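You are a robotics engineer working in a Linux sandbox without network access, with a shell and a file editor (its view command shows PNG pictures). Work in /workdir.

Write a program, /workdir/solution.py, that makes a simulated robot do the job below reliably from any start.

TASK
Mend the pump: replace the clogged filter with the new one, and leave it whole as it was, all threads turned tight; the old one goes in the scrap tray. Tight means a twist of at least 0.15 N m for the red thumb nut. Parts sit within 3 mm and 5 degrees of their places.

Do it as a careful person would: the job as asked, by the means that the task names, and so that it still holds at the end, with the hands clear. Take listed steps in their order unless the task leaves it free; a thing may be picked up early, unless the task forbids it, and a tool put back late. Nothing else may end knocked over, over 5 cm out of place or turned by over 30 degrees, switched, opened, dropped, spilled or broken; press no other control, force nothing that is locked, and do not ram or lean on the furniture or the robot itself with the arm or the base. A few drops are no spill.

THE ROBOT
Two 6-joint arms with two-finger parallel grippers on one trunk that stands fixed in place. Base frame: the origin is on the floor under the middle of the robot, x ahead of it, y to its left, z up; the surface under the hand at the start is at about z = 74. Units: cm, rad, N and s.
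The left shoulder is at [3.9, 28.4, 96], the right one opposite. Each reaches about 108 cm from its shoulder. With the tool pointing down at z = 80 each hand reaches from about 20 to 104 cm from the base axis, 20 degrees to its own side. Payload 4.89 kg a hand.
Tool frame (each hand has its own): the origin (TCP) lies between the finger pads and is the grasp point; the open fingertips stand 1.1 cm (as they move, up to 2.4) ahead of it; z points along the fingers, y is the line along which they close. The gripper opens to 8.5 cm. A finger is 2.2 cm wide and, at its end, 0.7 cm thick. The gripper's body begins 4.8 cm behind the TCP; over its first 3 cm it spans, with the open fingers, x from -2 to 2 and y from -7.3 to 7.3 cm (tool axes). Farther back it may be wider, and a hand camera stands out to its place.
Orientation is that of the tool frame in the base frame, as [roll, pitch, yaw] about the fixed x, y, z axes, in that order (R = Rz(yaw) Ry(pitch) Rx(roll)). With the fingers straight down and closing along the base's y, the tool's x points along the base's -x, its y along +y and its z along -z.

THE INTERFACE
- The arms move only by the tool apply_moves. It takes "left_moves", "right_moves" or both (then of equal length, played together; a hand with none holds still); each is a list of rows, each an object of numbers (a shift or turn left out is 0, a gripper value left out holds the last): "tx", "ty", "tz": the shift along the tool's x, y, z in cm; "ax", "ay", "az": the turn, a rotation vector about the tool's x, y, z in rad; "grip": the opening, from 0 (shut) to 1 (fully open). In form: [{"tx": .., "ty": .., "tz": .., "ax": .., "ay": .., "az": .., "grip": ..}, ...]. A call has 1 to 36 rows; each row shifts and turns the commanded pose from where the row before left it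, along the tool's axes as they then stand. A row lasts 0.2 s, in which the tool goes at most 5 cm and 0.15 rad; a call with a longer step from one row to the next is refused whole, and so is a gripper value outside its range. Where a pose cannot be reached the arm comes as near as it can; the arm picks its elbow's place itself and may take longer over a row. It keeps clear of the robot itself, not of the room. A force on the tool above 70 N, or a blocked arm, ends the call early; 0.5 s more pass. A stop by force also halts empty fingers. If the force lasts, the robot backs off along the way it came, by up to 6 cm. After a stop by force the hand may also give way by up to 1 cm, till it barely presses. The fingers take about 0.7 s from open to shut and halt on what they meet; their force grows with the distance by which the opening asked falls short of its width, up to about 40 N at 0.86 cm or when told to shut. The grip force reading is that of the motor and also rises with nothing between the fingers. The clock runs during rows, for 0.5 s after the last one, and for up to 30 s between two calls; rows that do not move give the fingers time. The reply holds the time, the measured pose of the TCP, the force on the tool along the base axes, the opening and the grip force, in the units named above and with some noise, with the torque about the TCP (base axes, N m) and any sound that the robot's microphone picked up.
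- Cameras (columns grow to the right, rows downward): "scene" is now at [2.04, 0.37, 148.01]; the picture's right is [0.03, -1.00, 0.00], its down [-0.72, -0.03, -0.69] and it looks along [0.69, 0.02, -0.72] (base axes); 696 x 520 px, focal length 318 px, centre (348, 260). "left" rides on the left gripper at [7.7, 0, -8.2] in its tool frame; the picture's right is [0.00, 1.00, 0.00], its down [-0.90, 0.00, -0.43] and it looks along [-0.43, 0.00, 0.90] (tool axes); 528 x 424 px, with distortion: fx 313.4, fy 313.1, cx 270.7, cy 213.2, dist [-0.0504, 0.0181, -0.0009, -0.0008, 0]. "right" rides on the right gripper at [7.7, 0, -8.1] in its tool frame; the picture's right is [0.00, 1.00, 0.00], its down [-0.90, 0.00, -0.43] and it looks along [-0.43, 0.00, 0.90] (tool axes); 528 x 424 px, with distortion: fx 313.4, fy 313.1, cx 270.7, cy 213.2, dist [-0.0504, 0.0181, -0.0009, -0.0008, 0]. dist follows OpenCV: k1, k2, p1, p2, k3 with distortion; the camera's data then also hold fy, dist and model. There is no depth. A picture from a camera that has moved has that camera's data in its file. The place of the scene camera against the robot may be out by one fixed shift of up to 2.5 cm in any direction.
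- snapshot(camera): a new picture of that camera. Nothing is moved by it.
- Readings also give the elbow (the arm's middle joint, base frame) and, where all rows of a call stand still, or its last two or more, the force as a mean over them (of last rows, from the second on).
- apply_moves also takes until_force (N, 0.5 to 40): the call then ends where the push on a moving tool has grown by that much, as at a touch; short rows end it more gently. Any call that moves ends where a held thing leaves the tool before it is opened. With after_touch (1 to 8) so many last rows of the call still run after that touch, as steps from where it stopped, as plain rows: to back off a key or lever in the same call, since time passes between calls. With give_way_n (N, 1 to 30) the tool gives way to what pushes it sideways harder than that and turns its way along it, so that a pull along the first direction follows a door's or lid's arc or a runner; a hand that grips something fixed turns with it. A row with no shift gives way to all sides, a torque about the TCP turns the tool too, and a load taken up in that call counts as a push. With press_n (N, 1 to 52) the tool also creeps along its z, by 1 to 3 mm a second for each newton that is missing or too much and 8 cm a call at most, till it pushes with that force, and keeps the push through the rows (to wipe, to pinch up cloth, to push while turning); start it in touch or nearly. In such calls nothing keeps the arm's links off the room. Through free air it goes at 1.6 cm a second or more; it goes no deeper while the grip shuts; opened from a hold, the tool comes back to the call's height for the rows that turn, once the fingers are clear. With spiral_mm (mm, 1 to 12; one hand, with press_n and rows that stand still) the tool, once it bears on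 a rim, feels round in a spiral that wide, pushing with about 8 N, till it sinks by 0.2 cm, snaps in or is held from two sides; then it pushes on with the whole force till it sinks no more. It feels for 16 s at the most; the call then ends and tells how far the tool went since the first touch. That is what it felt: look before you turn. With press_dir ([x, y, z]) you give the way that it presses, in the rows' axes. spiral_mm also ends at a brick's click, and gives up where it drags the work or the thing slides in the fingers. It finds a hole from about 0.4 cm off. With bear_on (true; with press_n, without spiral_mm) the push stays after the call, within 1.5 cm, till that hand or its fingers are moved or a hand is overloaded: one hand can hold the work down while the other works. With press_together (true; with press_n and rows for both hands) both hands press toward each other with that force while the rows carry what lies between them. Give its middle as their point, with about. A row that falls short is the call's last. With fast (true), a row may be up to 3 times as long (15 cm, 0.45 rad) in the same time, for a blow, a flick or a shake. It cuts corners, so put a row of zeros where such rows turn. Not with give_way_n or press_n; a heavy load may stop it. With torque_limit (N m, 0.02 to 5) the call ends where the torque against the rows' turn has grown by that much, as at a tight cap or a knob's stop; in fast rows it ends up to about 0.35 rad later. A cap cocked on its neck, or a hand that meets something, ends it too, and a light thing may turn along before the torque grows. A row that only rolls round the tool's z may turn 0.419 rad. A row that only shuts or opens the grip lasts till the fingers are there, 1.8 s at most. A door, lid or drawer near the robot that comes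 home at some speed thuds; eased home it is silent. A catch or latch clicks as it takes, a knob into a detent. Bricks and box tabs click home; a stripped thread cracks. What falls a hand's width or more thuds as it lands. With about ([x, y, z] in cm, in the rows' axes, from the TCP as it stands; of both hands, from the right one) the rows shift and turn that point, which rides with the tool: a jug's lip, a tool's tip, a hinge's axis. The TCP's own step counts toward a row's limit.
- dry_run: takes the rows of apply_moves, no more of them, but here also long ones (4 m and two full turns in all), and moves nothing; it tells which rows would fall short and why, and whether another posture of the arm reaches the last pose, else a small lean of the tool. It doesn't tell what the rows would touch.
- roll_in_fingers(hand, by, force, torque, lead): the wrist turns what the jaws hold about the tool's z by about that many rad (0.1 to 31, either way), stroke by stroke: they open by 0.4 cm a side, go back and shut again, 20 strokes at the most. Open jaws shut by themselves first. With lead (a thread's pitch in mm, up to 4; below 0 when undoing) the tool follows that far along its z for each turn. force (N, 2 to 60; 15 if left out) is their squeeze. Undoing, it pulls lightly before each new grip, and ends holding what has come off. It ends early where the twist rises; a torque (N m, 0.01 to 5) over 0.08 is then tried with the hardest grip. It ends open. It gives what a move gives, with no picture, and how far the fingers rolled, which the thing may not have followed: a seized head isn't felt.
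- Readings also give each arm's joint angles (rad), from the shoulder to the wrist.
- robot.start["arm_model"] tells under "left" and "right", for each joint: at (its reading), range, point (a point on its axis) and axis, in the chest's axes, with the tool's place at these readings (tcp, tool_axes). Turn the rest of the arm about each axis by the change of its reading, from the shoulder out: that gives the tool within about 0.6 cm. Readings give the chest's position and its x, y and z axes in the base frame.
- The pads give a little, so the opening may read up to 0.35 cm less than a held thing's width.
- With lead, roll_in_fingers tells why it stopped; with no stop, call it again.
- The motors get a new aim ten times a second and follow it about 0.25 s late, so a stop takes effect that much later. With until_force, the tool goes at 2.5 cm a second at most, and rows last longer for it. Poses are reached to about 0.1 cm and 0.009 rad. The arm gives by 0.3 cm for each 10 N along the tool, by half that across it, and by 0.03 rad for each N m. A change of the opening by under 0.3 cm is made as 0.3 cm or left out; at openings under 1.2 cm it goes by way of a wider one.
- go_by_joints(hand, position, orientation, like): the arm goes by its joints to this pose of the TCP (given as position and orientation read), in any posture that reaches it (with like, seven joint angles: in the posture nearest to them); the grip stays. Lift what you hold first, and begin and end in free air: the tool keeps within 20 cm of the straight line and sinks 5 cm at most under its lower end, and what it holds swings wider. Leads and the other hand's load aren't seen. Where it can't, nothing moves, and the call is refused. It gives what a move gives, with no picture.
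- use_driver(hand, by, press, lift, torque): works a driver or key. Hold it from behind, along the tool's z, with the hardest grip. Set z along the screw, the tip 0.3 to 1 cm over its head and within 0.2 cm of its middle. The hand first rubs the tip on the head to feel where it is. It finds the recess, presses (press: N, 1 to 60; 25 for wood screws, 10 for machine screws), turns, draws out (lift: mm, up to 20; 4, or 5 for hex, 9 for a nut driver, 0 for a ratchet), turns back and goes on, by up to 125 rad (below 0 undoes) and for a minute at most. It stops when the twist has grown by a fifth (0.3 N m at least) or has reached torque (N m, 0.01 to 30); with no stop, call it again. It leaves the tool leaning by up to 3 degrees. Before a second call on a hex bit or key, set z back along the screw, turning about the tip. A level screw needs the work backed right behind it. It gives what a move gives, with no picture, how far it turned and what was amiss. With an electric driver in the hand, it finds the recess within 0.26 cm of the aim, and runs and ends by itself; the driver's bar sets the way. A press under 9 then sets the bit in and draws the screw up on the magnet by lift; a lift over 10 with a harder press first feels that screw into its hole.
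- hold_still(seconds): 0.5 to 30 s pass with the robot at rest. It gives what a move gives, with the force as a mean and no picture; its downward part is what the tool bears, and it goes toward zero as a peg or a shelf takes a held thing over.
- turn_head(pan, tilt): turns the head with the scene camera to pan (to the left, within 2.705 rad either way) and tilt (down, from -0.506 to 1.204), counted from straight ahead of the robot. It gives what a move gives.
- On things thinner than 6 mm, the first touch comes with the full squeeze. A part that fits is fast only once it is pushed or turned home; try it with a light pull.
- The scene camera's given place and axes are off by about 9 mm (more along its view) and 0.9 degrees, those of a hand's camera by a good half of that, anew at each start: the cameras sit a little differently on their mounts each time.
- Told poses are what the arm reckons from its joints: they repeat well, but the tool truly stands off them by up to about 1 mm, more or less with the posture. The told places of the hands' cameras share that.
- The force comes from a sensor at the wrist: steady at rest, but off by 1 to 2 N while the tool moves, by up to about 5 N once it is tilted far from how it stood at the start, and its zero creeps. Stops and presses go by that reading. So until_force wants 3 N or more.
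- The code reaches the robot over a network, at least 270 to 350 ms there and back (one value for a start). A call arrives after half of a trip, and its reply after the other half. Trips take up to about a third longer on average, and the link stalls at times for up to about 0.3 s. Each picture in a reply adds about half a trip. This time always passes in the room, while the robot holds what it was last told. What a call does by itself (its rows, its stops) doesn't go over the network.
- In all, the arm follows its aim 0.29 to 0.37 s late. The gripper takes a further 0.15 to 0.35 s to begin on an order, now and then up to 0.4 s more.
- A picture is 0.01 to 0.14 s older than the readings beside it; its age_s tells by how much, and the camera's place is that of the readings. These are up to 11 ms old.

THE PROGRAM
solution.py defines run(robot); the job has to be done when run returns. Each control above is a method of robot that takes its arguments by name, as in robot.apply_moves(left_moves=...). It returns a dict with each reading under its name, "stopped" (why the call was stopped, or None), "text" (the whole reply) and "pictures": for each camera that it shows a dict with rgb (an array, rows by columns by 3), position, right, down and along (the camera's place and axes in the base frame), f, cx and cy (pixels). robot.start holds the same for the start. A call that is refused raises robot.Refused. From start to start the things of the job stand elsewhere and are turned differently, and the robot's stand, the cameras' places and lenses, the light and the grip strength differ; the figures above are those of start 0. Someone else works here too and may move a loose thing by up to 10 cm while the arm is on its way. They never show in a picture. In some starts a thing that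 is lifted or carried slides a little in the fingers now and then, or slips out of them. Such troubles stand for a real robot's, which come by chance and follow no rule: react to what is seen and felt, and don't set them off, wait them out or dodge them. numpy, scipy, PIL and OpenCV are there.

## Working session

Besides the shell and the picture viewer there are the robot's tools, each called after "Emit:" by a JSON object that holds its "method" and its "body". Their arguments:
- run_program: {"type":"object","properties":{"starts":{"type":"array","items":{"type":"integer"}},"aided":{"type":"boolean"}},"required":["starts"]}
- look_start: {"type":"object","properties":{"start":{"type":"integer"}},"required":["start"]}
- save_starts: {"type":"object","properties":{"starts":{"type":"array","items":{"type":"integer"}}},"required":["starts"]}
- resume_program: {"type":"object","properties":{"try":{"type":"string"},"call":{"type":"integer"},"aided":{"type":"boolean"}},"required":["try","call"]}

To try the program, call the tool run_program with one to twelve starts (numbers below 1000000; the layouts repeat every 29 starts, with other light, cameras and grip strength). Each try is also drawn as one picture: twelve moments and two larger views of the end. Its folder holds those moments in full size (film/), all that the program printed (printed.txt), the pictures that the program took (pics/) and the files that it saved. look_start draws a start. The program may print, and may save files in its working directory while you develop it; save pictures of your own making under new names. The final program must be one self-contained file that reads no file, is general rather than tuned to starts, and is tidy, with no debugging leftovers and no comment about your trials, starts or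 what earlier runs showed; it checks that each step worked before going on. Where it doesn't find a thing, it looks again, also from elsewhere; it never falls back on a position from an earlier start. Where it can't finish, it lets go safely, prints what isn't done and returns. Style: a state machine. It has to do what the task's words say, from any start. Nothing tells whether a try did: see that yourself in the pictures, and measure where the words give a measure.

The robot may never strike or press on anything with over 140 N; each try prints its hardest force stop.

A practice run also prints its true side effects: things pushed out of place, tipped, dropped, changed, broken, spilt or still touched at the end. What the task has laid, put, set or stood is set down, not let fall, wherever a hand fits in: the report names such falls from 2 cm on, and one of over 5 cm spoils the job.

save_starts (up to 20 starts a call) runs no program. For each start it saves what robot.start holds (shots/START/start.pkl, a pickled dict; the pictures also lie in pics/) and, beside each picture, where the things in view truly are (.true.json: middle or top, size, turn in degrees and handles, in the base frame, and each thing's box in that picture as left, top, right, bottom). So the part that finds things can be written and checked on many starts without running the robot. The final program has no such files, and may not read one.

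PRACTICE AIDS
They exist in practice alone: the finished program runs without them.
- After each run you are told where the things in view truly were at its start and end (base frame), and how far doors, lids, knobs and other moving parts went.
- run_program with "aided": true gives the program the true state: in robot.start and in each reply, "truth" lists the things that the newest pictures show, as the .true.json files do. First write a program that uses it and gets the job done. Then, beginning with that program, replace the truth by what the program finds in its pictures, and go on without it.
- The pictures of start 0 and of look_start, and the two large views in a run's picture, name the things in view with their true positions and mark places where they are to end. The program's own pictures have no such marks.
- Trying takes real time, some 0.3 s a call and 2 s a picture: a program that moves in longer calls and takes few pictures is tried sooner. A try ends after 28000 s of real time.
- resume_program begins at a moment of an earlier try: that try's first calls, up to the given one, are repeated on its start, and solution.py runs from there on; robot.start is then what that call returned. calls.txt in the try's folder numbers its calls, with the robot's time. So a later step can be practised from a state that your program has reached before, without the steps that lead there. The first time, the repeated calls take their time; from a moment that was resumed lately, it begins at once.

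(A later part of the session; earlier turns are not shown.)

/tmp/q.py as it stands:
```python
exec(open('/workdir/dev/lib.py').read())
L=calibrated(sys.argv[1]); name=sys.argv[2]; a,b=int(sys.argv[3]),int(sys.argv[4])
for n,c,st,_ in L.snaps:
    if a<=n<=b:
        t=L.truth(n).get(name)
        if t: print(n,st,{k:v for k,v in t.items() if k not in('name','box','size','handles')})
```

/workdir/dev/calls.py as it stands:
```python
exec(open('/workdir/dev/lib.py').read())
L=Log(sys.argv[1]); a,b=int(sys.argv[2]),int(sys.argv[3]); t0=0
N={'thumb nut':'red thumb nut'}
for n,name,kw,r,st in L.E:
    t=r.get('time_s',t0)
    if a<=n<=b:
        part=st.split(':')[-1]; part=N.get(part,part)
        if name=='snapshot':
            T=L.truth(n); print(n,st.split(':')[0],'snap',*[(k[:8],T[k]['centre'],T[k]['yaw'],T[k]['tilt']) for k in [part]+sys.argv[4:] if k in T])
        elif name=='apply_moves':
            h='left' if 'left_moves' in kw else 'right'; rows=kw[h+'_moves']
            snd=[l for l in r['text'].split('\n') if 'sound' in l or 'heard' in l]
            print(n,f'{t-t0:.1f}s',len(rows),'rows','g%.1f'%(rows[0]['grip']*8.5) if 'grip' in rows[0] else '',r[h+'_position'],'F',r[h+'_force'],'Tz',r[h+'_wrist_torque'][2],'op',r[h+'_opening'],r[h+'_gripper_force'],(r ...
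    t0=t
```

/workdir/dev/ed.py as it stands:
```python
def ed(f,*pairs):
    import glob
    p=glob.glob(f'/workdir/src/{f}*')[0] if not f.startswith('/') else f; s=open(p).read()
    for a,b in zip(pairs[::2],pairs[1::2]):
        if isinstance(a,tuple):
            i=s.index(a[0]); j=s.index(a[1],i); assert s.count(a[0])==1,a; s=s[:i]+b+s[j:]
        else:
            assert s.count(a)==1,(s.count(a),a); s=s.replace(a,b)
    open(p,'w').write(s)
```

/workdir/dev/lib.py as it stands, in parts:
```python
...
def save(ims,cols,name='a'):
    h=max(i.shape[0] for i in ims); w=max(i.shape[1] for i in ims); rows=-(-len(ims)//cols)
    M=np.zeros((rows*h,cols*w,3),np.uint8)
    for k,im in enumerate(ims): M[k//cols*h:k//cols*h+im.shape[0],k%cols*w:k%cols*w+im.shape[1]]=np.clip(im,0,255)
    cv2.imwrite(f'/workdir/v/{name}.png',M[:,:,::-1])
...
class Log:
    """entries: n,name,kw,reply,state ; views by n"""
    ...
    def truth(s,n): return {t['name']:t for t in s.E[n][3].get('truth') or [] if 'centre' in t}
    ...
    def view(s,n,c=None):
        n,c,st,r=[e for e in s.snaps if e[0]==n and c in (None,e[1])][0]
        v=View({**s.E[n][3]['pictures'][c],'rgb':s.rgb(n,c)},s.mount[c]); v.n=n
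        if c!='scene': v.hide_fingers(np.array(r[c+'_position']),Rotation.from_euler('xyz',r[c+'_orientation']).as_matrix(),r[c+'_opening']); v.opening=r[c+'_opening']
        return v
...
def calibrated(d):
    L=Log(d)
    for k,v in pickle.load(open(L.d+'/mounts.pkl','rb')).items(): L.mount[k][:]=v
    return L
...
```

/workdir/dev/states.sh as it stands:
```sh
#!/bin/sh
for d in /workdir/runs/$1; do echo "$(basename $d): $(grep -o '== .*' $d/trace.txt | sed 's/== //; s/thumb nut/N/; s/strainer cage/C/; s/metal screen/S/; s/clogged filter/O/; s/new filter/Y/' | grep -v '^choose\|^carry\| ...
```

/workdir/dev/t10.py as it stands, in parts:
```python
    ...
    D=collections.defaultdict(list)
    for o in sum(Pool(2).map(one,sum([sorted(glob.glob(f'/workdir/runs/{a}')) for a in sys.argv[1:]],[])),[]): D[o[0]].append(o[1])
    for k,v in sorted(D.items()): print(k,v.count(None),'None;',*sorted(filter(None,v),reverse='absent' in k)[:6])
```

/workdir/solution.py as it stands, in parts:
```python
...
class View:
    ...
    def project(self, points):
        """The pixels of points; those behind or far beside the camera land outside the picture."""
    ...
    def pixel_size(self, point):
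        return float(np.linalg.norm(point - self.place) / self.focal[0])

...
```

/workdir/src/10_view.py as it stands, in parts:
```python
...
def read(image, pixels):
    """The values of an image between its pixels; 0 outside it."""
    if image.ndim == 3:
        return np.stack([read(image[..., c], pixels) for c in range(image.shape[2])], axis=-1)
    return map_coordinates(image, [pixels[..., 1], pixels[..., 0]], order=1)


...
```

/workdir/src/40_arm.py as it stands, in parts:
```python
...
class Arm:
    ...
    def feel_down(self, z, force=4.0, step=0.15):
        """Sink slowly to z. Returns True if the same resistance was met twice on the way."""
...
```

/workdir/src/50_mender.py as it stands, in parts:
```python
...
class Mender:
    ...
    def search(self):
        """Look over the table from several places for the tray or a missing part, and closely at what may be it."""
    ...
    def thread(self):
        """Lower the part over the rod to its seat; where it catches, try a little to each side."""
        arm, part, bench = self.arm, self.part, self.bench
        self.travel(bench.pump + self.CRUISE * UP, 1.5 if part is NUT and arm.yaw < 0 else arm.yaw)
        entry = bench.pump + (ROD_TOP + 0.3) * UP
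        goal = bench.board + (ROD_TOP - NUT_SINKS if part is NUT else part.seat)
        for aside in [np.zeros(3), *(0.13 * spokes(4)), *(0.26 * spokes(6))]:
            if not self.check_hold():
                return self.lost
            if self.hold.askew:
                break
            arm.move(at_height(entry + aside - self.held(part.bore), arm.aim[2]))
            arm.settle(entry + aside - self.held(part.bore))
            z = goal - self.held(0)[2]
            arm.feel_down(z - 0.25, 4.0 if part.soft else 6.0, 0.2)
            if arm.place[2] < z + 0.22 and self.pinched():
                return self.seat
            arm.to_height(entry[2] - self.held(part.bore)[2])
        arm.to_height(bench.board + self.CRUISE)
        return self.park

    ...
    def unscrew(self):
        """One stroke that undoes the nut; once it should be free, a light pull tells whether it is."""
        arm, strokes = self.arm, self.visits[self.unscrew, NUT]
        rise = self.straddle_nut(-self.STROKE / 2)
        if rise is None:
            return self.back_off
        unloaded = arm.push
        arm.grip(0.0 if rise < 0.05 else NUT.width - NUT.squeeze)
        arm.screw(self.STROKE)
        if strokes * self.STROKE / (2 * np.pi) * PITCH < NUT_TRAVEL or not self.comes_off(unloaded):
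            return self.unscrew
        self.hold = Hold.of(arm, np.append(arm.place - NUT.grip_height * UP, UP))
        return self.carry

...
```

Emit:
{"method": "run_program", "body": {"starts": [200,201,202,203,204,205,206,207,208,209,210,211], "aided": true}}

```text
start 200: the program ran to its end; ended at 554 s after 313 calls; force stops 0; side effects: none; picture: runs/023_start200/film.png
truly, at the start (base frame, cm): intake plate middle [70.5, -2.0, 81.5], turned 90.0 degrees; new filter middle [59.9, -22.9, 76.0], turned 5.0 degrees; metal screen middle [70.5, -2.0, 84.7], turned 90.0 degrees; strainer cage middle [70.5, -2.0, 83.7], turned 90.0 degrees; red thumb nut middle [70.5, -2.0, 86.3], turned 90.0 degrees; clogged filter middle [70.5, -2.0, 83.0], turned 90.0 degrees; scrap tray top [64.5, 18.5, 75.3], turned 90.0 degrees; pump leaflet middle [40.5, 0.4, 87.3], turned 84.0 degrees; scrap tray middle [64.5, 18.5, 76.0], turned 90.0 degrees; yellow t-shirt middle [70.0, 53.1, 74.2], its own corners (two of the hem, then the upper outer ends) [[53.3, 30.0, 74.2], [86.6, 30.0, 74.2], [95.2, 64.6, 74.3], [44.8, 64.6, 74.3]], the middle of its top edge [70.0, 73.4, 74.2], 100% lying open; pump head middle [70.5, -0.6, 80.8], turned 90.0 degrees; pump board middle [70.5, -2.0, 75.8], turned 90.0 degrees
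truly, at the end (base frame, cm): intake plate middle [70.5, -2.0, 81.5], turned 89.0 degrees; new filter middle [70.5, -1.9, 83.0], turned -3.0 degrees; strainer cage middle [70.6, -2.0, 83.7], turned 123.0 degrees; red thumb nut middle [70.5, -2.0, 86.3], turned 86.0 degrees; clogged filter middle [65.0, 18.7, 76.4], turned 137.0 degrees; scrap tray top [64.5, 18.5, 75.3], turned 90.0 degrees; yellow t-shirt middle [70.0, 53.1, 74.2], its own corners (two of the hem, then the upper outer ends) [[53.3, 30.0, 74.2], [86.6, 30.0, 74.2], [95.2, 64.6, 74.3], [44.8, 64.6, 74.3]], the middle of its top edge [70.0, 73.4, 74.2], 100% lying open; scrap tray middle [64.5, 18.5, 76.0], turned 90.0 degrees
The pump is mended; the nut was tightened with 0.32 N m.

start 201: the program ran to its end; ended at 590 s after 321 calls; force stops 0; side effects: none; picture: runs/023_start201/film.png
truly, at the start (base frame, cm): intake plate middle [75.5, -2.0, 81.5], turned 90.0 degrees; new filter middle [69.1, -32.2, 75.6], turned 33.0 degrees; strainer cage middle [75.5, -2.0, 83.7], turned 90.0 degrees; red thumb nut middle [75.5, -2.0, 86.3], turned 90.0 degrees; clogged filter middle [75.5, -2.0, 83.0], turned 90.0 degrees; scrap tray top [69.5, 18.5, 75.3], turned 90.0 degrees; pump leaflet middle [46.9, -0.6, 87.3], turned 87.0 degrees; scrap tray middle [69.5, 18.5, 76.0], turned 90.0 degrees
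truly, at the end (base frame, cm): intake plate middle [75.5, -2.0, 81.5], turned 89.0 degrees; new filter middle [75.5, -2.0, 83.0], turned 31.0 degrees; strainer cage middle [75.4, -1.9, 83.7], turned 57.0 degrees; red thumb nut middle [75.5, -2.0, 86.3], turned 179.0 degrees; clogged filter middle [69.7, 18.8, 76.4], turned 49.0 degrees; scrap tray top [69.5, 18.5, 75.3], turned 90.0 degrees; yellow t-shirt middle [75.0, 53.1, 74.2], its own corners (two of the hem, then the upper outer ends) [[58.3, 30.0, 74.2], [91.6, 30.0, 74.2], [100.2, 64.6, 74.3], [49.8, 64.6, 74.3]], the middle of its top edge [75.0, 73.4, 74.2], 100% lying open
The pump is mended; the nut was tightened with 0.31 N m.

start 202: the program ran to its end; ended at 526 s after 268 calls; force stops 0; side effects: none; picture: runs/023_start202/film.png
truly, at the start (base frame, cm): intake plate middle [74.5, 7.0, 81.5], turned -90.0 degrees; new filter middle [84.5, 10.2, 76.0], turned 128.0 degrees; strainer cage middle [74.5, 7.0, 83.7], turned -90.0 degrees; red thumb nut middle [74.5, 7.0, 86.3], turned -90.0 degrees; clogged filter middle [74.5, 7.0, 83.0], turned -90.0 degrees; scrap tray top [80.5, -13.5, 75.3], turned -90.0 degrees; pump head middle [74.5, 5.5, 80.8], turned -90.0 degrees; pump board middle [74.5, 7.0, 75.8], turned -90.0 degrees; scrap tray middle [80.5, -13.5, 76.0], turned -90.0 degrees; pump leaflet middle [100.7, 7.7, 87.3], turned -86.0 degrees
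truly, at the end (base frame, cm): intake plate middle [74.5, 7.0, 81.5], turned -91.0 degrees; new filter middle [74.5, 7.0, 83.0], turned 127.0 degrees; strainer cage middle [74.5, 7.0, 83.7], turned -154.0 degrees; red thumb nut middle [74.5, 7.0, 86.3], turned -29.0 degrees; clogged filter middle [80.5, -13.6, 76.4], turned -140.0 degrees; scrap tray top [80.5, -13.5, 75.3], turned -90.0 degrees; yellow t-shirt middle [75.0, -48.2, 74.2], its own corners (two of the hem, then the upper outer ends) [[91.6, -25.0, 74.2], [58.3, -25.0, 74.2], [49.7, -59.6, 74.3], [100.2, -59.6, 74.3]], the middle of its top edge [75.0, -68.4, 74.2], 100% lying open
The pump is mended; the nut was tightened with 0.34 N m.

start 203: the program ran to its end; ended at 535 s after 273 calls; force stops 0; side effects: none; picture: runs/023_start203/film.png
truly, at the start (base frame, cm): intake plate middle [75.5, -2.0, 81.5], turned 90.0 degrees; new filter middle [65.0, -25.9, 76.0], turned -9.0 degrees; strainer cage middle [75.5, -2.0, 83.7], turned 90.0 degrees; red thumb nut middle [75.5, -2.0, 86.3], turned 90.0 degrees; clogged filter middle [75.5, -2.0, 83.0], turned 90.0 degrees; scrap tray top [69.5, 18.5, 75.3], turned 90.0 degrees; scrap tray middle [69.5, 18.5, 76.0], turned 90.0 degrees; yellow t-shirt middle [75.0, 53.1, 74.2], its own corners (two of the hem, then the upper outer ends) [[58.3, 30.0, 74.2], [91.6, 30.0, 74.2], [100.2, 64.6, 74.3], [49.8, 64.6, 74.3]], the middle of its top edge [75.0, 73.4, 74.2], 100% lying open; pump leaflet middle [44.4, 8.3, 87.3], turned 85.0 degrees; pump head middle [75.5, -0.6, 80.8], turned 90.0 degrees
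truly, at the end (base frame, cm): intake plate middle [75.6, -2.0, 81.5], turned 87.0 degrees; new filter middle [75.5, -2.0, 83.0], turned -11.0 degrees; strainer cage middle [75.5, -2.0, 83.7], turned 40.0 degrees; red thumb nut middle [75.5, -2.0, 86.3], turned 108.0 degrees; clogged filter middle [69.3, 18.7, 76.4], turned 100.0 degrees; scrap tray top [69.5, 18.5, 75.3], turned 90.0 degrees; pump leaflet middle [44.4, 8.3, 87.3], turned 85.0 degrees; yellow t-shirt middle [75.0, 53.1, 74.2], its own corners (two of the hem, then the upper outer ends) [[58.3, 30.0, 74.2], [91.6, 30.0, 74.2], [100.2, 64.6, 74.3], [49.8, 64.6, 74.3]], the middle of its top edge [75.0, 73.4, 74.2], 100% lying open
The pump is mended; the nut was tightened with 0.29 N m.

start 204: the program ran to its end; ended at 521 s after 287 calls; force stops 0; side effects: none; picture: runs/023_start204/film.png
truly, at the start (base frame, cm): intake plate middle [70.5, -7.0, 81.5], turned 90.0 degrees; new filter middle [68.2, -26.8, 76.0], turned -150.0 degrees; strainer cage middle [70.5, -7.0, 83.7], turned 90.0 degrees; red thumb nut middle [70.5, -7.0, 86.3], turned 90.0 degrees; clogged filter middle [70.5, -7.0, 83.0], turned 90.0 degrees; scrap tray top [64.5, 13.5, 75.3], turned 90.0 degrees; scrap tray middle [64.5, 13.5, 76.0], turned 90.0 degrees; pump leaflet middle [42.7, -8.8, 87.3], turned 89.0 degrees; pump head middle [70.5, -5.5, 80.8], turned 90.0 degrees; pump board middle [70.5, -7.0, 75.8], turned 90.0 degrees
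truly, at the end (base frame, cm): intake plate middle [70.5, -6.9, 81.5], turned 88.0 degrees; new filter middle [70.5, -7.0, 83.0], turned -156.0 degrees; metal screen middle [70.5, -6.9, 84.7], turned -54.0 degrees; strainer cage middle [70.6, -6.9, 83.7], turned 146.0 degrees; red thumb nut middle [70.5, -7.0, 86.3], turned 10.0 degrees; clogged filter middle [64.7, 13.8, 76.4], turned 126.0 degrees; scrap tray top [64.5, 13.5, 75.3], turned 90.0 degrees; yellow t-shirt middle [70.0, 48.2, 74.2], its own corners (two of the hem, then the upper outer ends) [[53.3, 25.0, 74.2], [86.6, 25.0, 74.2], [95.2, 59.6, 74.3], [44.7, 59.6, 74.3]], the middle of its top edge [70.0, 68.4, 74.2], 100% lying open; pump leaflet middle [42.7, -8.8, 87.3], turned 89.0 degrees
The pump is mended; the nut was tightened with 0.30 N m.

start 205: the program ran to its end; ended at 574 s after 320 calls; force stops 0; side effects: none; picture: runs/023_start205/film.png
truly, at the start (base frame, cm): intake plate middle [70.5, -2.0, 81.5], turned 90.0 degrees; new filter middle [58.9, -13.1, 76.0], turned -57.0 degrees; strainer cage middle [70.5, -2.0, 83.7], turned 90.0 degrees; red thumb nut middle [70.5, -2.0, 86.3], turned 90.0 degrees; clogged filter middle [70.5, -2.0, 83.0], turned 90.0 degrees; scrap tray top [64.5, 18.5, 75.3], turned 90.0 degrees; scrap tray middle [64.5, 18.5, 76.0], turned 90.0 degrees; pump head middle [70.5, -0.5, 80.8], turned 90.0 degrees; yellow t-shirt middle [70.0, 53.2, 74.2], its own corners (two of the hem, then the upper outer ends) [[53.3, 30.0, 74.2], [86.6, 30.0, 74.2], [95.2, 64.6, 74.3], [44.7, 64.6, 74.3]], the middle of its top edge [70.0, 73.4, 74.2], 100% lying open; pump leaflet middle [42.5, 3.9, 87.3], turned 93.0 degrees;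 pump board middle [70.5, -2.0, 75.8], turned 90.0 degrees
truly, at the end (base frame, cm): intake plate middle [70.6, -2.0, 81.5], turned 89.0 degrees; new filter middle [70.6, -2.0, 83.0], turned -64.0 degrees; strainer cage middle [70.6, -2.0, 83.7], turned -111.0 degrees; red thumb nut middle [70.5, -2.0, 86.3], turned 87.0 degrees; clogged filter middle [64.8, 18.7, 76.4], turned 99.0 degrees; scrap tray top [64.5, 18.5, 75.3], turned 90.0 degrees; yellow t-shirt middle [70.0, 53.2, 74.2], its own corners (two of the hem, then the upper outer ends) [[53.3, 30.0, 74.2], [86.6, 30.0, 74.2], [95.2, 64.6, 74.3], [44.7, 64.6, 74.3]], the middle of its top edge [70.0, 73.4, 74.2], 100% lying open; scrap tray middle [64.5, 18.5, 76.0], turned 90.0 degrees
The pump is mended; the nut was tightened with 0.32 N m.

start 206: the program ran to its end; ended at 595 s after 324 calls; force stops 0; side effects: none; picture: runs/023_start206/film.png
truly, at the start (base frame, cm): intake plate middle [70.5, -2.0, 81.5], turned 90.0 degrees; new filter middle [68.4, -22.1, 76.0], turned -12.0 degrees; strainer cage middle [70.5, -2.0, 83.7], turned 90.0 degrees; red thumb nut middle [70.5, -2.0, 86.3], turned 90.0 degrees; clogged filter middle [70.5, -2.0, 83.0], turned 90.0 degrees; scrap tray top [64.5, 18.5, 75.3], turned 90.0 degrees; scrap tray middle [64.5, 18.5, 76.0], turned 90.0 degrees; yellow t-shirt middle [70.0, 53.1, 74.2], its own corners (two of the hem, then the upper outer ends) [[53.3, 30.0, 74.2], [86.6, 30.0, 74.2], [95.2, 64.6, 74.3], [44.8, 64.6, 74.3]], the middle of its top edge [70.0, 73.4, 74.2], 100% lying open; pump head middle [70.5, -0.6, 80.8], turned 90.0 degrees; pump board middle [70.5, -2.0, 75.8], turned 90.0 degrees
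truly, at the end (base frame, cm): intake plate middle [70.5, -2.0, 81.5], turned 104.0 degrees; new filter middle [70.5, -2.0, 83.0], turned -22.0 degrees; strainer cage middle [70.5, -2.0, 83.7], turned 56.0 degrees; red thumb nut middle [70.5, -2.0, 86.3], turned 176.0 degrees; clogged filter middle [64.8, 18.7, 76.4], turned 132.0 degrees; scrap tray top [64.6, 18.5, 75.3], turned 90.0 degrees; yellow t-shirt middle [70.0, 53.1, 74.2], its own corners (two of the hem, then the upper outer ends) [[53.3, 30.0, 74.2], [86.6, 30.0, 74.2], [95.2, 64.6, 74.3], [44.8, 64.6, 74.3]], the middle of its top edge [70.0, 73.4, 74.2], 100% lying open; scrap tray middle [64.6, 18.5, 76.0], turned 90.0 degrees
The pump is mended; the nut was tightened with 0.33 N m.

start 207: the program ran to its end; ended at 533 s after 280 calls; force stops 0; side effects: none; picture: runs/023_start207/film.png
truly, at the start (base frame, cm): intake plate middle [75.5, -2.0, 81.5], turned 90.0 degrees; new filter middle [70.7, -16.9, 76.0], turned 1.0 degrees; strainer cage middle [75.5, -2.0, 83.7], turned 90.0 degrees; red thumb nut middle [75.5, -2.0, 86.3], turned 90.0 degrees; clogged filter middle [75.5, -2.0, 83.0], turned 90.0 degrees; scrap tray top [69.5, 18.5, 75.3], turned 90.0 degrees; pump leaflet middle [45.2, 1.3, 87.3], turned 90.0 degrees; scrap tray middle [69.5, 18.5, 76.0], turned 90.0 degrees; pump head middle [75.5, -0.6, 80.8], turned 90.0 degrees; pump board middle [75.5, -2.0, 75.8], turned 90.0 degrees
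truly, at the end (base frame, cm): intake plate middle [75.5, -2.0, 81.5], turned 89.0 degrees; new filter middle [75.5, -2.0, 83.0], turned 1.0 degrees; strainer cage middle [75.5, -2.0, 83.7], turned 152.0 degrees; red thumb nut middle [75.5, -2.0, 86.3], turned 25.0 degrees; clogged filter middle [69.3, 18.7, 76.4], turned 118.0 degrees; scrap tray top [69.5, 18.5, 75.3], turned 90.0 degrees; yellow t-shirt middle [75.0, 53.1, 74.2], its own corners (two of the hem, then the upper outer ends) [[58.3, 30.0, 74.2], [91.6, 30.0, 74.2], [100.2, 64.6, 74.3], [49.8, 64.6, 74.3]], the middle of its top edge [75.0, 73.4, 74.2], 100% lying open
The pump is mended; the nut was tightened with 0.29 N m.

start 208: the program ran to its end; ended at 577 s after 299 calls; force stops 0; side effects: none; picture: runs/023_start208/film.png
truly, at the start (base frame, cm): intake plate middle [70.5, -7.0, 81.5], turned 90.0 degrees; new filter middle [60.7, -23.9, 76.0], turned 78.0 degrees; strainer cage middle [70.5, -7.0, 83.7], turned 90.0 degrees; red thumb nut middle [70.5, -7.0, 86.3], turned 90.0 degrees; clogged filter middle [70.5, -7.0, 83.0], turned 90.0 degrees; scrap tray top [64.5, 13.5, 75.3], turned 90.0 degrees; scrap tray middle [64.5, 13.5, 76.0], turned 90.0 degrees; pump leaflet middle [39.4, 0.5, 87.3], turned 95.0 degrees; pump head middle [70.5, -5.6, 80.8], turned 90.0 degrees; pump board middle [70.5, -7.0, 75.8], turned 90.0 degrees
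truly, at the end (base frame, cm): intake plate middle [70.5, -7.0, 81.5], turned 88.0 degrees; new filter middle [70.4, -7.0, 83.0], turned 70.0 degrees; strainer cage middle [70.6, -7.0, 83.7], turned 109.0 degrees; red thumb nut middle [70.5, -7.0, 86.3], turned 107.0 degrees; clogged filter middle [64.6, 13.7, 76.4], turned 137.0 degrees; scrap tray top [64.5, 13.5, 75.3], turned 90.0 degrees; yellow t-shirt middle [70.0, 48.1, 74.2], its own corners (two of the hem, then the upper outer ends) [[53.3, 25.0, 74.2], [86.6, 25.0, 74.2], [95.2, 59.6, 74.3], [44.8, 59.6, 74.3]], the middle of its top edge [70.0, 68.4, 74.2], 100% lying open
The pump is mended; the nut was tightened with 0.31 N m.

start 209: the program ran to its end; ended at 645 s after 336 calls; force stops 0; side effects: none; picture: runs/023_start209/film.png
truly, at the start (base frame, cm): intake plate middle [79.5, 2.0, 81.5], turned -90.0 degrees; new filter middle [87.0, 17.8, 76.0], turned -144.0 degrees; metal screen middle [79.5, 2.0, 84.7], turned -90.0 degrees; strainer cage middle [79.5, 2.0, 83.7], turned -90.0 degrees; red thumb nut middle [79.5, 2.0, 86.3], turned -90.0 degrees; clogged filter middle [79.5, 2.0, 83.0], turned -90.0 degrees; scrap tray top [85.5, -18.5, 75.3], turned -90.0 degrees; pump head middle [79.5, 0.5, 80.8], turned -90.0 degrees; pump board middle [79.5, 2.0, 75.8], turned -90.0 degrees
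truly, at the end (base frame, cm): intake plate middle [79.5, 2.0, 81.5], turned -91.0 degrees; new filter middle [79.5, 2.1, 83.0], turned -146.0 degrees; strainer cage middle [79.5, 2.1, 83.7], turned 167.0 degrees; red thumb nut middle [79.5, 2.0, 86.3], turned 66.0 degrees; clogged filter middle [85.8, -18.7, 76.4], turned -47.0 degrees; scrap tray top [85.5, -18.5, 75.3], turned -90.0 degrees
The pump is mended; the nut was tightened with 0.32 N m.

start 210: the program ran to its end; ended at 547 s after 292 calls; force stops 0; side effects: none; picture: runs/023_start210/film.png
truly, at the start (base frame, cm): intake plate middle [75.5, 3.0, 81.5], turned 90.0 degrees; new filter middle [70.9, -11.6, 76.0], turned 176.0 degrees; strainer cage middle [75.5, 3.0, 83.7], turned 90.0 degrees; red thumb nut middle [75.5, 3.0, 86.3], turned 90.0 degrees; clogged filter middle [75.5, 3.0, 83.0], turned 90.0 degrees; scrap tray top [69.5, 23.5, 75.3], turned 90.0 degrees; pump leaflet middle [47.9, -1.8, 87.3], turned 84.0 degrees; scrap tray middle [69.5, 23.5, 76.0], turned 90.0 degrees; pump head middle [75.5, 4.4, 80.8], turned 90.0 degrees
truly, at the end (base frame, cm): metal screen middle [75.5, 3.0, 84.7], turned -54.0 degrees; strainer cage middle [75.5, 2.9, 83.7], turned 148.0 degrees; red thumb nut middle [75.6, 3.0, 86.3], turned 15.0 degrees; clogged filter middle [69.9, 23.6, 76.4], turned 132.0 degrees; scrap tray top [69.6, 23.5, 75.3], turned 90.0 degrees; scrap tray middle [69.6, 23.5, 76.0], turned 90.0 degrees
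The pump is mended; the nut was tightened with 0.31 N m.

start 211: the program ran to its end; ended at 543 s after 299 calls; force stops 0; side effects: none; picture: runs/023_start211/film.png
truly, at the start (base frame, cm): intake plate middle [75.5, 3.0, 81.5], turned 90.0 degrees; new filter middle [75.3, -5.4, 76.0], turned -133.0 degrees; strainer cage middle [75.5, 3.0, 83.7], turned 90.0 degrees; red thumb nut middle [75.5, 3.0, 86.3], turned 90.0 degrees; scrap tray top [69.5, 23.5, 75.3], turned 90.0 degrees; pump leaflet middle [49.6, -3.9, 87.3], turned 87.0 degrees; pump head middle [75.5, 4.4, 80.8], turned 90.0 degrees; pump board middle [75.5, 3.0, 75.8], turned 90.0 degrees; scrap tray middle [69.5, 23.5, 76.0], turned 90.0 degrees
truly, at the end (base frame, cm): intake plate middle [75.5, 3.0, 81.5], turned 89.0 degrees; metal screen middle [75.4, 3.0, 84.7], turned 167.0 degrees; strainer cage middle [75.5, 3.0, 83.7], turned -143.0 degrees; red thumb nut middle [75.5, 3.0, 86.3], turned 176.0 degrees; clogged filter middle [69.1, 23.8, 76.4], turned 51.0 degrees; scrap tray top [69.5, 23.5, 75.3], turned 90.0 degrees; scrap tray middle [69.5, 23.5, 76.0], turned 90.0 degrees
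The pump is mended; the nut was tightened with 0.34 N m.
```

```bash
cd /workdir; dev/states.sh '023*' 260; cat > /tmp/a.py <<'E'
exec(open('/workdir/dev/lib.py').read())
L=Log('023_start206'); last=None
for n,c,st,_ in L.snaps:
    T=L.truth(n); s={k[:9]:(T[k]['centre'][2],T[k]['yaw']) for k in ('intake plate','pump head') if k in T}
    if s and s!=last: print(n,st,s); last=s
E
OMP_NUM_THREADS=1 python3 /tmp/a.py | cut -c1-130 | head -50; cat runs/023_start206/printed.txt | cut -c1-300
```

```text
023_start200: unscrew:Nx7 pN fC pC fS pS fO scrap:O fY lost:Y search:Y fY tY fS tS fC tC fN tN screw:Nx6 END 
023_start201: unscrew:Nx7 pN fC pC fS pS fO scrap:O fY pY fY tY fS tS fC tC fN tN screw:Nx6 END 
023_start202: unscrew:Nx7 pN fC pC fS pS fO align_helper:O fO scrap:O fY tY fS tS fC tC fN tN screw:Nx6 END 
023_start203: unscrew:Nx7 pN fC pC fS pS fO scrap:O fY tY fS tS fC tC fN tN screw:Nx6 END 
023_start204: unscrew:Nx7 pN fC pC fS pS fO scrap:O fY tYx2 fS tS fC tC fN tN screw:Nx7 END 
023_start205: unscrew:Nx7 pN fC pC fS pS fO scrap:O fY look_again:Y fY tY fS tS fC tC fN tN screw:Nx7 END 
023_start206: unscrew:Nx7 pN fC pC fS pS fO scrap:O fY look_again:Y fY tY fS tS fC tC fN tN screw:Nx6 END 
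023_start207: unscrew:Nx7 pN fC pC fS pS fO scrap:O fY tY fS tS fC tC fN tN screw:Nx7 END 
023_start208: unscrew:Nx7 pN fC pC back_off:C lost:C fC back_off:C search:C fC pC fS pS fO scrap:O fY tY fS tS fC tC fN tN screw:Nx6 END 
023_start209: unscrew:Nx7 pN fC pC fS pS fO align_helper:O fO lost:O fO scrap:O fY tYx2 fS tS fC tC fN lost:N search:N fN tN screw:Nx7 END 
023_start210: unscrew:Nx7 pN fC pC fS pS fO align_helper:O fO scrap:O fY tY fS tS fC tC fN tN screw:Nx7 END 
023_start211: unscrew:Nx7 pN fC pC fS pS fO align_helper:O fO scrap:O fY tY fS tS fC tC fN tN screw:Nx6 END 
0  {'intake pl': (81.5, 90.0), 'pump head': (80.8, 90.0)}
5 survey: {'intake pl': (81.5, 90.0)}
9 gauge: {'intake pl': (81.5, 90.0), 'pump head': (80.8, 90.0)}
31 unscrew:thumb nut {'intake pl': (81.5, 91.0), 'pump head': (80.8, 91.0)}
129 carry:clogged filter {'intake pl': (81.5, 90.0), 'pump head': (80.8, 90.0)}
167 thread:new filter {'intake pl': (81.5, 89.0), 'pump head': (80.8, 89.0)}
175 thread:new filter {'intake pl': (81.5, 89.0), 'pump head': (80.8, 90.0)}
184 thread:new filter {'intake pl': (81.5, 89.0), 'pump head': (80.8, 89.0)}
195 seat:new filter {'intake pl': (81.5, 105.0), 'pump head': (80.8, 90.0)}
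260 screw:thumb nut {'intake pl': (81.5, 104.0), 'pump head': (80.8, 90.0)}
266 screw:thumb nut {'intake pl': (81.5, 105.0), 'pump head': (80.8, 90.0)}
271 screw:thumb nut {'intake pl': (81.5, 104.0), 'pump head': (80.8, 90.0)}
276 screw:thumb nut {'intake pl': (81.5, 105.0), 'pump head': (80.8, 90.0)}
321 inspect:thumb nut {'intake pl': (81.5, 104.0), 'pump head': (80.8, 89.0)}
The pump is mended; the nut was tightened with 0.33 N m.
```

```bash
cd /workdir && awk '/== fetch:new/{f=1} /== fetch:metal/{if(f)exit} f' runs/023_start206/trace.txt | cut -c1-190 | tail -32; python3 dev/calls.py 023_start206 166 196 | cut -c1-170
```

```text
#137 262s == fetch:new filter
#137 262s    approach (new filter,[ 68.36 -22.07  77.05   0.     0.     1.     0.  ]) -> (right,grasp yaw-1.30 tilt0.0 lie0.0 gap3.5)
#139 268s    sightings (view,new filter,[ 68.36 -22.07  77.05],12.00,(0.00)) -> (<[ 68.46 -22.15  77.05] s0.99 d1.0 v1.00 c1.00>)
#141 270s    sightings (view,new filter,[ 68.46 -22.15  77.05],1.00,(0.00)) -> ()
#141 270s == look_again:new filter
#144 275s    sightings (view,new filter,[ 68.46 -22.15  77.05],12.00,(0.00)) -> (<[ 61.23 -20.15  77.05] s1.00 d1.0 v1.00 c1.00>)
#144 275s    look_closely (new filter,[ 68.46 -22.15  77.05]) -> True
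#144 275s == fetch:new filter
#144 275s    approach (new filter,[ 61.23 -20.15  77.05   0.     0.     1.     0.  ]) -> (right,grasp yaw-2.18 tilt0.0 lie0.0 gap3.2)
#146 278s    sightings (view,new filter,[ 61.23 -20.15  77.05],12.00,(0.00)) -> (<[ 61.15 -20.17  77.05] s0.99 d1.0 v1.00 c1.00>)
#148 280s    sightings (view,new filter,[ 61.15 -20.17  77.05],1.00,(0.00)) -> (<[ 61.17 -20.15  77.05] s0.95 d0.6 v1.00 c1.00>)
#150 285s    feel_down (77.58) -> False [ 61.16 -20.03  77.58]
#154 292s    close_on (4.75) -> True
#154 292s == carry:new filter
#156 294s    find_held -> <[ 61.14 -20.15  91.29][-0.02 -0.02  1.  ] s0.96 d0.8 v0.85 c1.00> [-0.1   0.04  0.03]
#156 294s == thread:new filter
#158 298s    find_held -> <[70.54 -2.09 91.25][0.01 0.01 1.  ] s0.90 d0.6 v0.86 c0.96> [-0.1   0.06  0.04]
#163 305s    settle ([70.59 -1.99 89.7 ]) -> None [70.55 -2.06 89.68]
#165 310s    feel_down (84.35,4.00,0.20) -> True [70.58 -2.02 87.9 ]
#167 311s    find_held -> <[70.58 -2.09 89.29][0.01 0.   1.  ] s0.93 d0.6 v0.86 c0.96> [-0.06  0.02 -0.  ]
#171 316s    settle ([70.72 -1.99 89.7 ]) -> None [70.69 -1.99 89.85]
#173 321s    feel_down (84.35,4.00,0.20) -> True [70.62 -1.91 87.96]
#175 322s    find_held -> <[70.61 -2.08 89.18][0.   0.01 1.  ] s0.93 d0.5 v0.87 c0.94> [-0.08 -0.   -0.  ]
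#180 329s    settle ([70.59 -1.86 89.7 ]) -> None [70.53 -1.76 89.71]
#182 333s    feel_down (84.35,4.00,0.20) -> True [70.59 -1.84 89.05]
#184 334s    find_held -> <[70.5  -2.02 89.3 ][ 0.04 -0.02  1.  ] s0.92 d0.5 v0.87 c0.96> [-0.14  0.11 -0.11]
#188 340s    settle ([70.51 -1.91 89.57]) -> None [70.53 -1.91 89.61]
#192 355s    feel_down (84.22,4.00,0.20) -> False [70.55 -1.98 84.28]
#192 355s == seat:new filter
#195 358s    locate -> <[70.54 -2.09 84.05] s0.94 d0.6 v1.00 c0.95>
#195 358s == choose:new filter
166 1.2s 1 rows  [70.59, -2.03, 89.83] F [-0.1, 0.4, 0.3] Tz 0.01 op 3.52 3.5 
167 thread snap ('new filt', [70.5, -2.1, 88.3], -23.0, 0)
168 2.2s 1 rows  [70.79, -1.98, 89.82] F [-0.6, 0.6, 0.0] Tz 0.03 op 3.52 2.9 
169 1.1s 1 rows  [70.78, -1.98, 89.82] F [-0.6, 0.5, 0.4] Tz 0.03 op 3.52 2.9 
170 1.2s 1 rows  [70.78, -1.98, 89.82] F [-0.3, 0.4, 0.2] Tz 0.02 op 3.52 3.1 
171 1.2s 1 rows  [70.69, -1.99, 89.85] F [-0.2, 0.5, 0.7] Tz 0.02 op 3.52 2.6 
172 3.1s 27 rows  [70.65, -1.92, 88.01] F [-0.8, 0.2, 1.1] Tz 0.03 op 3.49 3.2 in row 11 (right hand): the force on the tool changed 
173 1.7s 36 rows  [70.62, -1.91, 87.96] F [-0.8, 0.1, 0.4] Tz 0.03 op 3.49 2.5 in row 4 (right hand): the force on the tool changed b
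174 1.2s 1 rows  [70.66, -2.02, 89.72] F [-0.5, 0.5, 0.2] Tz 0.02 op 3.52 2.3 
175 thread snap ('new filt', [70.6, -2.1, 88.2], -23.0, 1)
176 2.0s 1 rows  [70.63, -1.77, 89.72] F [0.1, -0.2, 0.5] Tz 0.01 op 3.52 2.9 
177 1.2s 1 rows  [70.64, -1.78, 89.71] F [0.4, 0.2, 0.2] Tz 0.02 op 3.52 3.2 
178 1.2s 1 rows  [70.64, -1.9, 89.72] F [0.0, 0.0, 0.7] Tz 0.02 op 3.52 3.0 
179 1.2s 1 rows  [70.64, -1.89, 89.72] F [-0.1, 0.2, 0.7] Tz 0.02 op 3.52 2.9 
180 1.1s 1 rows  [70.53, -1.76, 89.71] F [0.3, -0.2, 0.4] Tz 0.01 op 3.52 3.0 
181 2.0s 27 rows  [70.57, -1.83, 89.14] F [0.6, -0.2, 0.5] Tz 0.03 op 3.52 3.3 in row 6 (right hand): the force on the tool changed b
182 1.7s 36 rows  [70.59, -1.84, 89.05] F [0.9, -1.0, 0.8] Tz 0.03 op 3.49 2.8 in row 5 (right hand): the force on the tool changed b
183 1.2s 1 rows  [70.5, -1.84, 89.73] F [0.5, 0.6, 0.0] Tz 0.03 op 3.52 3.7 
184 thread snap ('new filt', [70.4, -2.0, 88.3], -21.0, 3)
185 2.1s 1 rows  [70.61, -1.82, 89.71] F [-0.3, 0.0, -0.2] Tz 0.02 op 3.52 3.4 
186 1.2s 1 rows  [70.62, -1.92, 89.6] F [-0.2, 0.2, -0.1] Tz 0.03 op 3.52 2.9 
187 1.1s 1 rows  [70.5, -1.82, 89.6] F [0.3, 0.3, 0.1] Tz 0.03 op 3.52 3.1 
188 1.4s 1 rows  [70.53, -1.91, 89.61] F [0.2, 0.5, 0.1] Tz 0.04 op 3.52 3.4 
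189 2.1s 27 rows  [70.58, -1.95, 88.9] F [0.7, -0.4, 0.1] Tz 0.02 op 3.49 2.7 in row 6 (right hand): the force on the tool changed b
190 3.8s 36 rows  [70.54, -1.97, 87.83] F [1.0, 0.1, 1.0] Tz 0.04 op 3.49 2.6 in row 15 (right hand): the force on the tool changed 
191 3.0s 36 rows  [70.53, -2.0, 87.01] F [0.4, -0.1, 0.4] Tz 0.04 op 3.52 3.8 in row 10 (right hand): the force on the tool changed 
192 6.5s 28 rows  [70.55, -1.98, 84.28] F [0.3, 0.3, 2.7] Tz 0.04 op 3.52 2.9 
193 1.8s 1 rows g6.4 [70.54, -1.96, 84.19] F [-0.2, 0.1, 1.0] Tz 0.03 op 6.46 0.1 
194 1.4s 2 rows  [70.49, -1.97, 88.93] F [-0.4, 0.1, 0.3] Tz 0.02 op 6.46 0.1 
195 seat snap ('new filt', [70.5, -2.1, 83.0], -23.0, 0)
196 2.3s 1 rows  [70.51, -2.0, 91.82] F [0.1, 0.4, -0.5] Tz 0.03 op 6.46 0.2 
```

```bash
cd /workdir && cat > dev/threads.py <<'E'
exec(open('/workdir/dev/lib.py').read())
out={}
for d in sum([sorted(glob.glob(f'/workdir/runs/{a}')) for a in sys.argv[1:]],[]):
    st=None; z0=None
    for l in open(d+'/trace.txt'):
        m=re.search(r'== (\w+):(.*)',l)
        if m:
            st=m.group(1); 
            if st=='thread': cur=[]; out.setdefault(m.group(2).strip(),[]).append((d.split('/')[-1].replace('start',''),cur))
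        elif st=='thread':
            if ' settle' in l and '->' in l: z0=float(l.replace(']',' ').split()[-1])
            if 'feel_down' in l: cur.append('X' if 'raised' in l else round(z0-.3-float(l.replace(']',' ').split()[-1]),2))
for k,v in out.items(): print(k,len(v),[x for x in v if len(x[1])!=1 or x[1]==['X']])
ys=[]
for d in sum([sorted(glob.glob(f'/workdir/runs/{a}')) for a in sys.argv[1:]],[]):
    L=Log(d); Y=[L.truth(n)['intake plate']['yaw'] for n,c,st,_ in L.snaps if 'intake plate' in L.truth(n)]
    if Y: ys.append(int(Y[-1]-Y[0]))
print(ys)
E
OMP_NUM_THREADS=1 python3 dev/threads.py '015*' '017*' '022*' '023*'
```

```text
new filter 37 [('017_10', [1.33, 1.4, 4.95]), ('017_11', []), ('017_29', []), ('022_108', ['X']), ('023_204', ['X']), ('023_206', [1.48, 1.59, 0.36, 5.03]), ('023_209', ['X']), ('023_211', [1.31, 0.17, 4.92])]
metal screen 35 [('017_11', []), ('017_14', []), ('017_5', [])]
strainer cage 31 [('017_13', [])]
thumb nut 30 [('015_7', [0.24, 0.21, 0.66]), ('017_5', [0.12, -0.05, 0.5]), ('022_23', []), ('022_50', [0.24, 0.15, 0.08, 0.11, 0.5]), ('023_201', [0.13, 0.1, 0.14, 0.49]), ('023_205', [0.11, -0.07, 0.06, 0.45])]
[-1, -1, -2, -2, 0, -2, -2, 0, -5, 1, 3, 1, 0, -1, -2, 44, -6, 1, 1, -1, -1, -1, 1, 1, 1, -1, 2, 1, -1, -3, -1, -1, -1, -3, -2, -1, 14, -1, -2, -1, -1, -1]
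```

```bash
cd /workdir && awk '/== park:strainer/{f=1} /== fetch:metal/{if(f)exit} f' runs/023_start208/trace.txt | grep -v leads | cut -c1-210 | head -24;  OMP_NUM_THREADS=1 python3 /tmp/q.py 023_start208 'strainer cage' 80 112 | cut -c1-130; echo; awk '/== fetch:new/{f=1} /== park:new/{if(f)exit} f' runs/023_start201/trace.txt | cut -c1-210 | tail -7;  OMP_NUM_THREADS=1 python3 /tmp/q.py 023_start201 'new filter' 135 160 | cut -c1-130
```

```text
#85 168s == park:strainer cage
#85 168s    free_spot (0.00,0.00) -> ([ 75.51 -17.01  74.85],2.03)
#87 171s    find_held -> <[ 75.49 -17.05  92.13][ 0.   -0.01  1.  ] s0.86 d0.5 v0.84 c1.00> [ 0.08 -0.   -0.02]
#90 177s    feel_down (76.26) -> True [ 75.48 -17.01  80.61]
#90 177s == back_off:strainer cage
#91 178s == carry:strainer cage
#91 178s == lost:strainer cage
#93 180s    locate -> <[70.57 -7.14 85.46][0. 0. 1.] s0.73 d0.8 v1.00 c0.67>
#93 180s    locate -> None
#93 180s    locate -> None
#93 180s == choose:strainer cage
#93 180s == fetch:strainer cage
#93 180s    approach (strainer cage,[70.51 -7.01 85.55  0.    0.    1.    0.  ]) -> (right,grasp yaw2.03 tilt0.0 lie0.0 gap8.8)
#96 186s    feel_down (85.27) -> False [70.55 -6.96 85.24]
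#98 190s    close_on (5.85) -> False
#98 190s == back_off:strainer cage
#99 191s == choose:strainer cage
#99 191s == search:strainer cage
#105 198s    sightings (view,strainer cage,[70.51 -7.01 74.85],50,(0.00,3.14)) -> (<[ 75.33 -17.08  78.55] s1.00 d1.0 v0.88 c1.00>,<[ 75.33 -17.09  74.85][-0. -0. -1.] s0.86 d0.2 v0.88 c1.00>)
#105 198s    sightings (view,strainer cage,[70.51 -7.01 74.85],50,(0.00,3.14)) -> (<[ 75.33 -17.1   78.55] s0.95 d1.0 v1.00 c1.00>)
#105 198s    sightings (view,strainer cage,[70.51 -7.01 74.85],50,(0.00,3.14)) -> (<[ 75.33 -17.09  78.55] s0.94 d1.0 v1.00 c1.00>)
#107 215s    sightings (view,strainer cage,[ 75.33 -17.08  78.55],5.00,(0.00,1.57,3.14)) -> (<[ 75.43 -17.12  78.55] s0.98 d1.0 v1.00 c1.00>,<[ 75.43 -17.12  74.85][-0. -0. -1.] s0.87 d0.1 v1.00 c1.00>)
#107 215s    look_closely (strainer cage,[ 75.33 -17.08  78.55]) -> True
#107 215s == choose:strainer cage
85 carry:strainer cage {'centre': [70.5, -7.0, 90.4], 'yaw': 91.0, 'tilt': 0, 'foot_top_z': [88.5, 92.2]}
87 park:strainer cage {'centre': [75.5, -17.0, 90.3], 'yaw': 107.0, 'tilt': 0, 'foot_top_z': [88.5, 92.2]}
93 lost:strainer cage {'centre': [75.4, -17.1, 76.7], 'yaw': 112.0, 'tilt': 0, 'foot_top_z': [74.9, 78.6]}
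101 search:strainer cage {'centre': [75.4, -17.1, 76.7], 'yaw': 112.0, 'tilt': 0, 'foot_top_z': [74.9, 78.6]}
103 search:strainer cage {'centre': [75.4, -17.1, 76.7], 'yaw': 112.0, 'tilt': 0, 'foot_top_z': [74.9, 78.6]}
105 search:strainer cage {'centre': [75.4, -17.1, 76.7], 'yaw': 112.0, 'tilt': 0, 'foot_top_z': [74.9, 78.6]}
107 search:strainer cage {'centre': [75.4, -17.1, 76.7], 'yaw': 112.0, 'tilt': 0, 'foot_top_z': [74.9, 78.6]}
109 fetch:strainer cage {'centre': [75.4, -17.1, 76.7], 'yaw': 112.0, 'tilt': 0, 'foot_top_z': [74.9, 78.6]}
111 fetch:strainer cage {'centre': [75.4, -17.1, 76.7], 'yaw': 112.0, 'tilt': 0, 'foot_top_z': [74.9, 78.6]}

#137 261s    approach (new filter,[ 68.84 -32.06  76.54   0.01  -0.19   1.     0.  ]) -> (right,grasp yaw-0.95 tilt0.0 lie0.0 gap10.8)
#139 266s    sightings (view,new filter,[ 68.84 -32.06  76.54],12.00,(0.00)) -> (<[ 69.01 -32.33  76.79][ 0.   -0.2   0.98] s0.99 d1.0 v1.00 c1.00>,<[ 69.01 -32.33  76.79][ 0.   -0.2   0.98] s0.99 d1.0 v1.00 c1
#141 268s    sightings (view,new filter,[ 69.01 -32.33  76.79],1.00,(0.00)) -> (<[ 69.05 -32.28  76.48][-0.05 -0.12  0.99] s0.70 d0.4 v1.00 c1.00>,<[ 69.12 -32.41  76.55][ 0.   -0.21  0.98] s0.86 d0.2 v1.00 c1.
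#143 273s    feel_down (77.09) -> False [ 68.88 -32.44  77.11]
#147 280s    close_on (4.75) -> True
#147 280s == carry:new filter
#149 282s    find_held -> <[ 68.86 -32.57  91.15][ 0.05 -0.2   0.98] s0.90 d1.0 v0.86 c1.00> [-0.08 -0.07  0.21]
137 scrap:clogged filter {'centre': [69.1, -32.2, 75.6], 'yaw': 33.0, 'tilt': 12, 'foot_top_z': [73.8, 77.3]}
139 fetch:new filter {'centre': [69.1, -32.2, 75.6], 'yaw': 33.0, 'tilt': 12, 'foot_top_z': [73.8, 77.3]}
141 fetch:new filter {'centre': [69.1, -32.2, 75.6], 'yaw': 33.0, 'tilt': 12, 'foot_top_z': [73.8, 77.3]}
149 carry:new filter {'centre': [68.8, -32.3, 90.3], 'yaw': 29.0, 'tilt': 11, 'foot_top_z': [88.6, 91.9]}
151 park:new filter {'centre': [67.5, 7.3, 90.2], 'yaw': 29.0, 'tilt': 12, 'foot_top_z': [88.6, 91.9]}
158 park:new filter {'centre': [67.5, 7.1, 76.0], 'yaw': 30.0, 'tilt': 0, 'foot_top_z': [74.9, 77.1]}
160 fetch:new filter {'centre': [67.5, 7.1, 76.0], 'yaw': 30.0, 'tilt': 0, 'foot_top_z': [74.9, 77.1]}
```

```bash
cd /workdir && python3 - <<'E'
exec(open('dev/ed.py').read())
ed('50',"            arm.feel_down(z - 0.25, 4.0 if part.soft else 6.0, 0.2)\n","            arm.feel_down(*((z, 4.0) if part.soft else (z - 0.25, 6.0)), step=0.2)\n",
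"""        if rise is None:
            return self.back_off
        unloaded = arm.push
""","""        if rise is None:
            return self.back_off if self.nut_seat else self.survey
        unloaded = arm.push
""")
E
cat > /tmp/a.py <<'E'
exec(open('/workdir/dev/lib.py').read())
for d in sorted(glob.glob('/workdir/runs/01[3567]_*')+glob.glob('/workdir/runs/02[23]_*')):
    L=Log(d); last={}
    for n,c,st,_ in L.snaps:
        for k,t in L.truth(n).items():
            if k in('red thumb nut','new filter') and t.get('tilt',0)>120: last[k]=(n,st,t['centre'],t['tilt'])
    if last: print(d[-11:],last,open(d+'/printed.txt').read()[:60].strip())
E
OMP_NUM_THREADS=1 python3 /tmp/a.py
```

```text
016_start34 {'red thumb nut': (163, 'search:metal screen', [60.6, -9.9, 75.6], 180)} Not done: the new filter is not on the pump; the metal scree
016_start35 {'red thumb nut': (443, 'park:strainer cage', [72.4, -6.0, 75.6], 180)} Not done: the new filter is not on the pump; the strainer ca
016_start40 {'red thumb nut': (140, 'park:metal screen', [65.3, -10.0, 75.6], 180)} all righted
016_start41 {'red thumb nut': (460, 'park:strainer cage', [78.6, -2.0, 75.6], 180)} Not done: the new filter is not on the pump; the strainer ca
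```

```bash
cd /workdir && cat dev/sabotage.py; tail -1 runs/016_start40/solution.py; cat > /tmp/a.py <<'E'
exec(open('/workdir/dev/lib.py').read())
ims=[]
for run in ('016_start34','016_start35','016_start40','016_start41'):
    L=calibrated(run); best={}
    for n,c,st,_ in L.snaps:
        t=L.truth(n).get('red thumb nut')
        if t and c!='scene' and t['centre'][2]<77 and t['tilt'] in (0,180,90):
            dd=np.linalg.norm(np.array(L.E[n][3]['pictures'][c]['position'])-t['centre']); best[t['tilt']]=min(best.get(t['tilt'],(99,)),(dd,n,t['centre']))
    print(run,best)
    for k in (90,180):
        dd,n,p=best[k]; v=L.view(n); c=v.project(np.array(p)); r=2.5/v.pixel_size(np.array(p)); size=220; k=size/2/r
        ims.append(cv2.warpAffine(v.rgb,np.array([[k,0,size/2-k*c[0]],[0,k,size/2-k*c[1]]]),(size,size),flags=cv2.INTER_CUBIC))
save(ims,4)
E
OMP_NUM_THREADS=1 python3 /tmp/a.py | cut -c1-200
```

```text
# ---- dev: drop parts on purpose
_done = set(); _carry = Mender.carry
def carry(self):
    nxt = _carry(self); part, arm, b = self.part, self.arm, self.bench
    rng = np.random.default_rng(int(self.robot.start['left_position'][0] * 100) + len(_done) + SALT)
    if nxt == self.lost or part in _done or part not in VICTIMS: return nxt
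    _done.add(part); tilt = float(rng.choice(TILTS[part])); h = 5 + 11 * max(tilt - 1.2, 0) * 1.8; P = b.obstacles()
    for spot in rng.permutation(b.free_spots(part.radius)):
        for yaw in yaws_for(arm, spot, 19):
            if arm.slack(spot + 22 * UP) > 1 and abs(abs(yaw - arm.heading(spot)) - 1.57) > (0.5 if tilt > 1.25 else 0) and all(arm.clearance(spot + z * UP, tool_axes(yaw, t), 6, P) > 2 for z, t in ((h, tilt), (22, tilt), (22, .75 * tilt), (22, tilt / 2), (22, tilt / 4), (17, 0))):
                _STATE[0] = 'sabotage:' + part.name; _log('== SABOTAGE', part.name, tilt, spot, yaw)
                self.travel(spot + 22 * UP, yaw); arm.move(arm.aim, tilt=tilt); arm.move(spot + h * UP)
                self.let_go(); arm.grip(8.5); arm.move(spot + 22 * UP); arm.move(arm.aim, tilt=0.0)
                return self.lost
    return nxt
Mender.carry = carry
_choose = Mender.choose
def choose(self):
    nxt = _choose(self)
    if STOP and len(_done) == len(VICTIMS) and not self.bench.fallen: print('all righted'); return None
    return nxt
Mender.choose = choose
VICTIMS=(NUT,CAGE,SCREEN); TILTS={NUT:[1.4],CAGE:[1.3,2.3],SCREEN:[2.0]}; STOP=True; SALT=0
016_start34 {180: (np.float64(14.635453529016456), 85, [65.9, -20.2, 75.6])}Traceback (most recent call last):
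  File "/tmp/a.py", line 11, in <module>
    dd,n,p=best[k]; v=L.view(n); c=v.project(np.array(p)); r=2.5/v.pixel_size(np.array(p)); size=220; k=size/2/r
           ~~~~^^^
KeyError: 90
```

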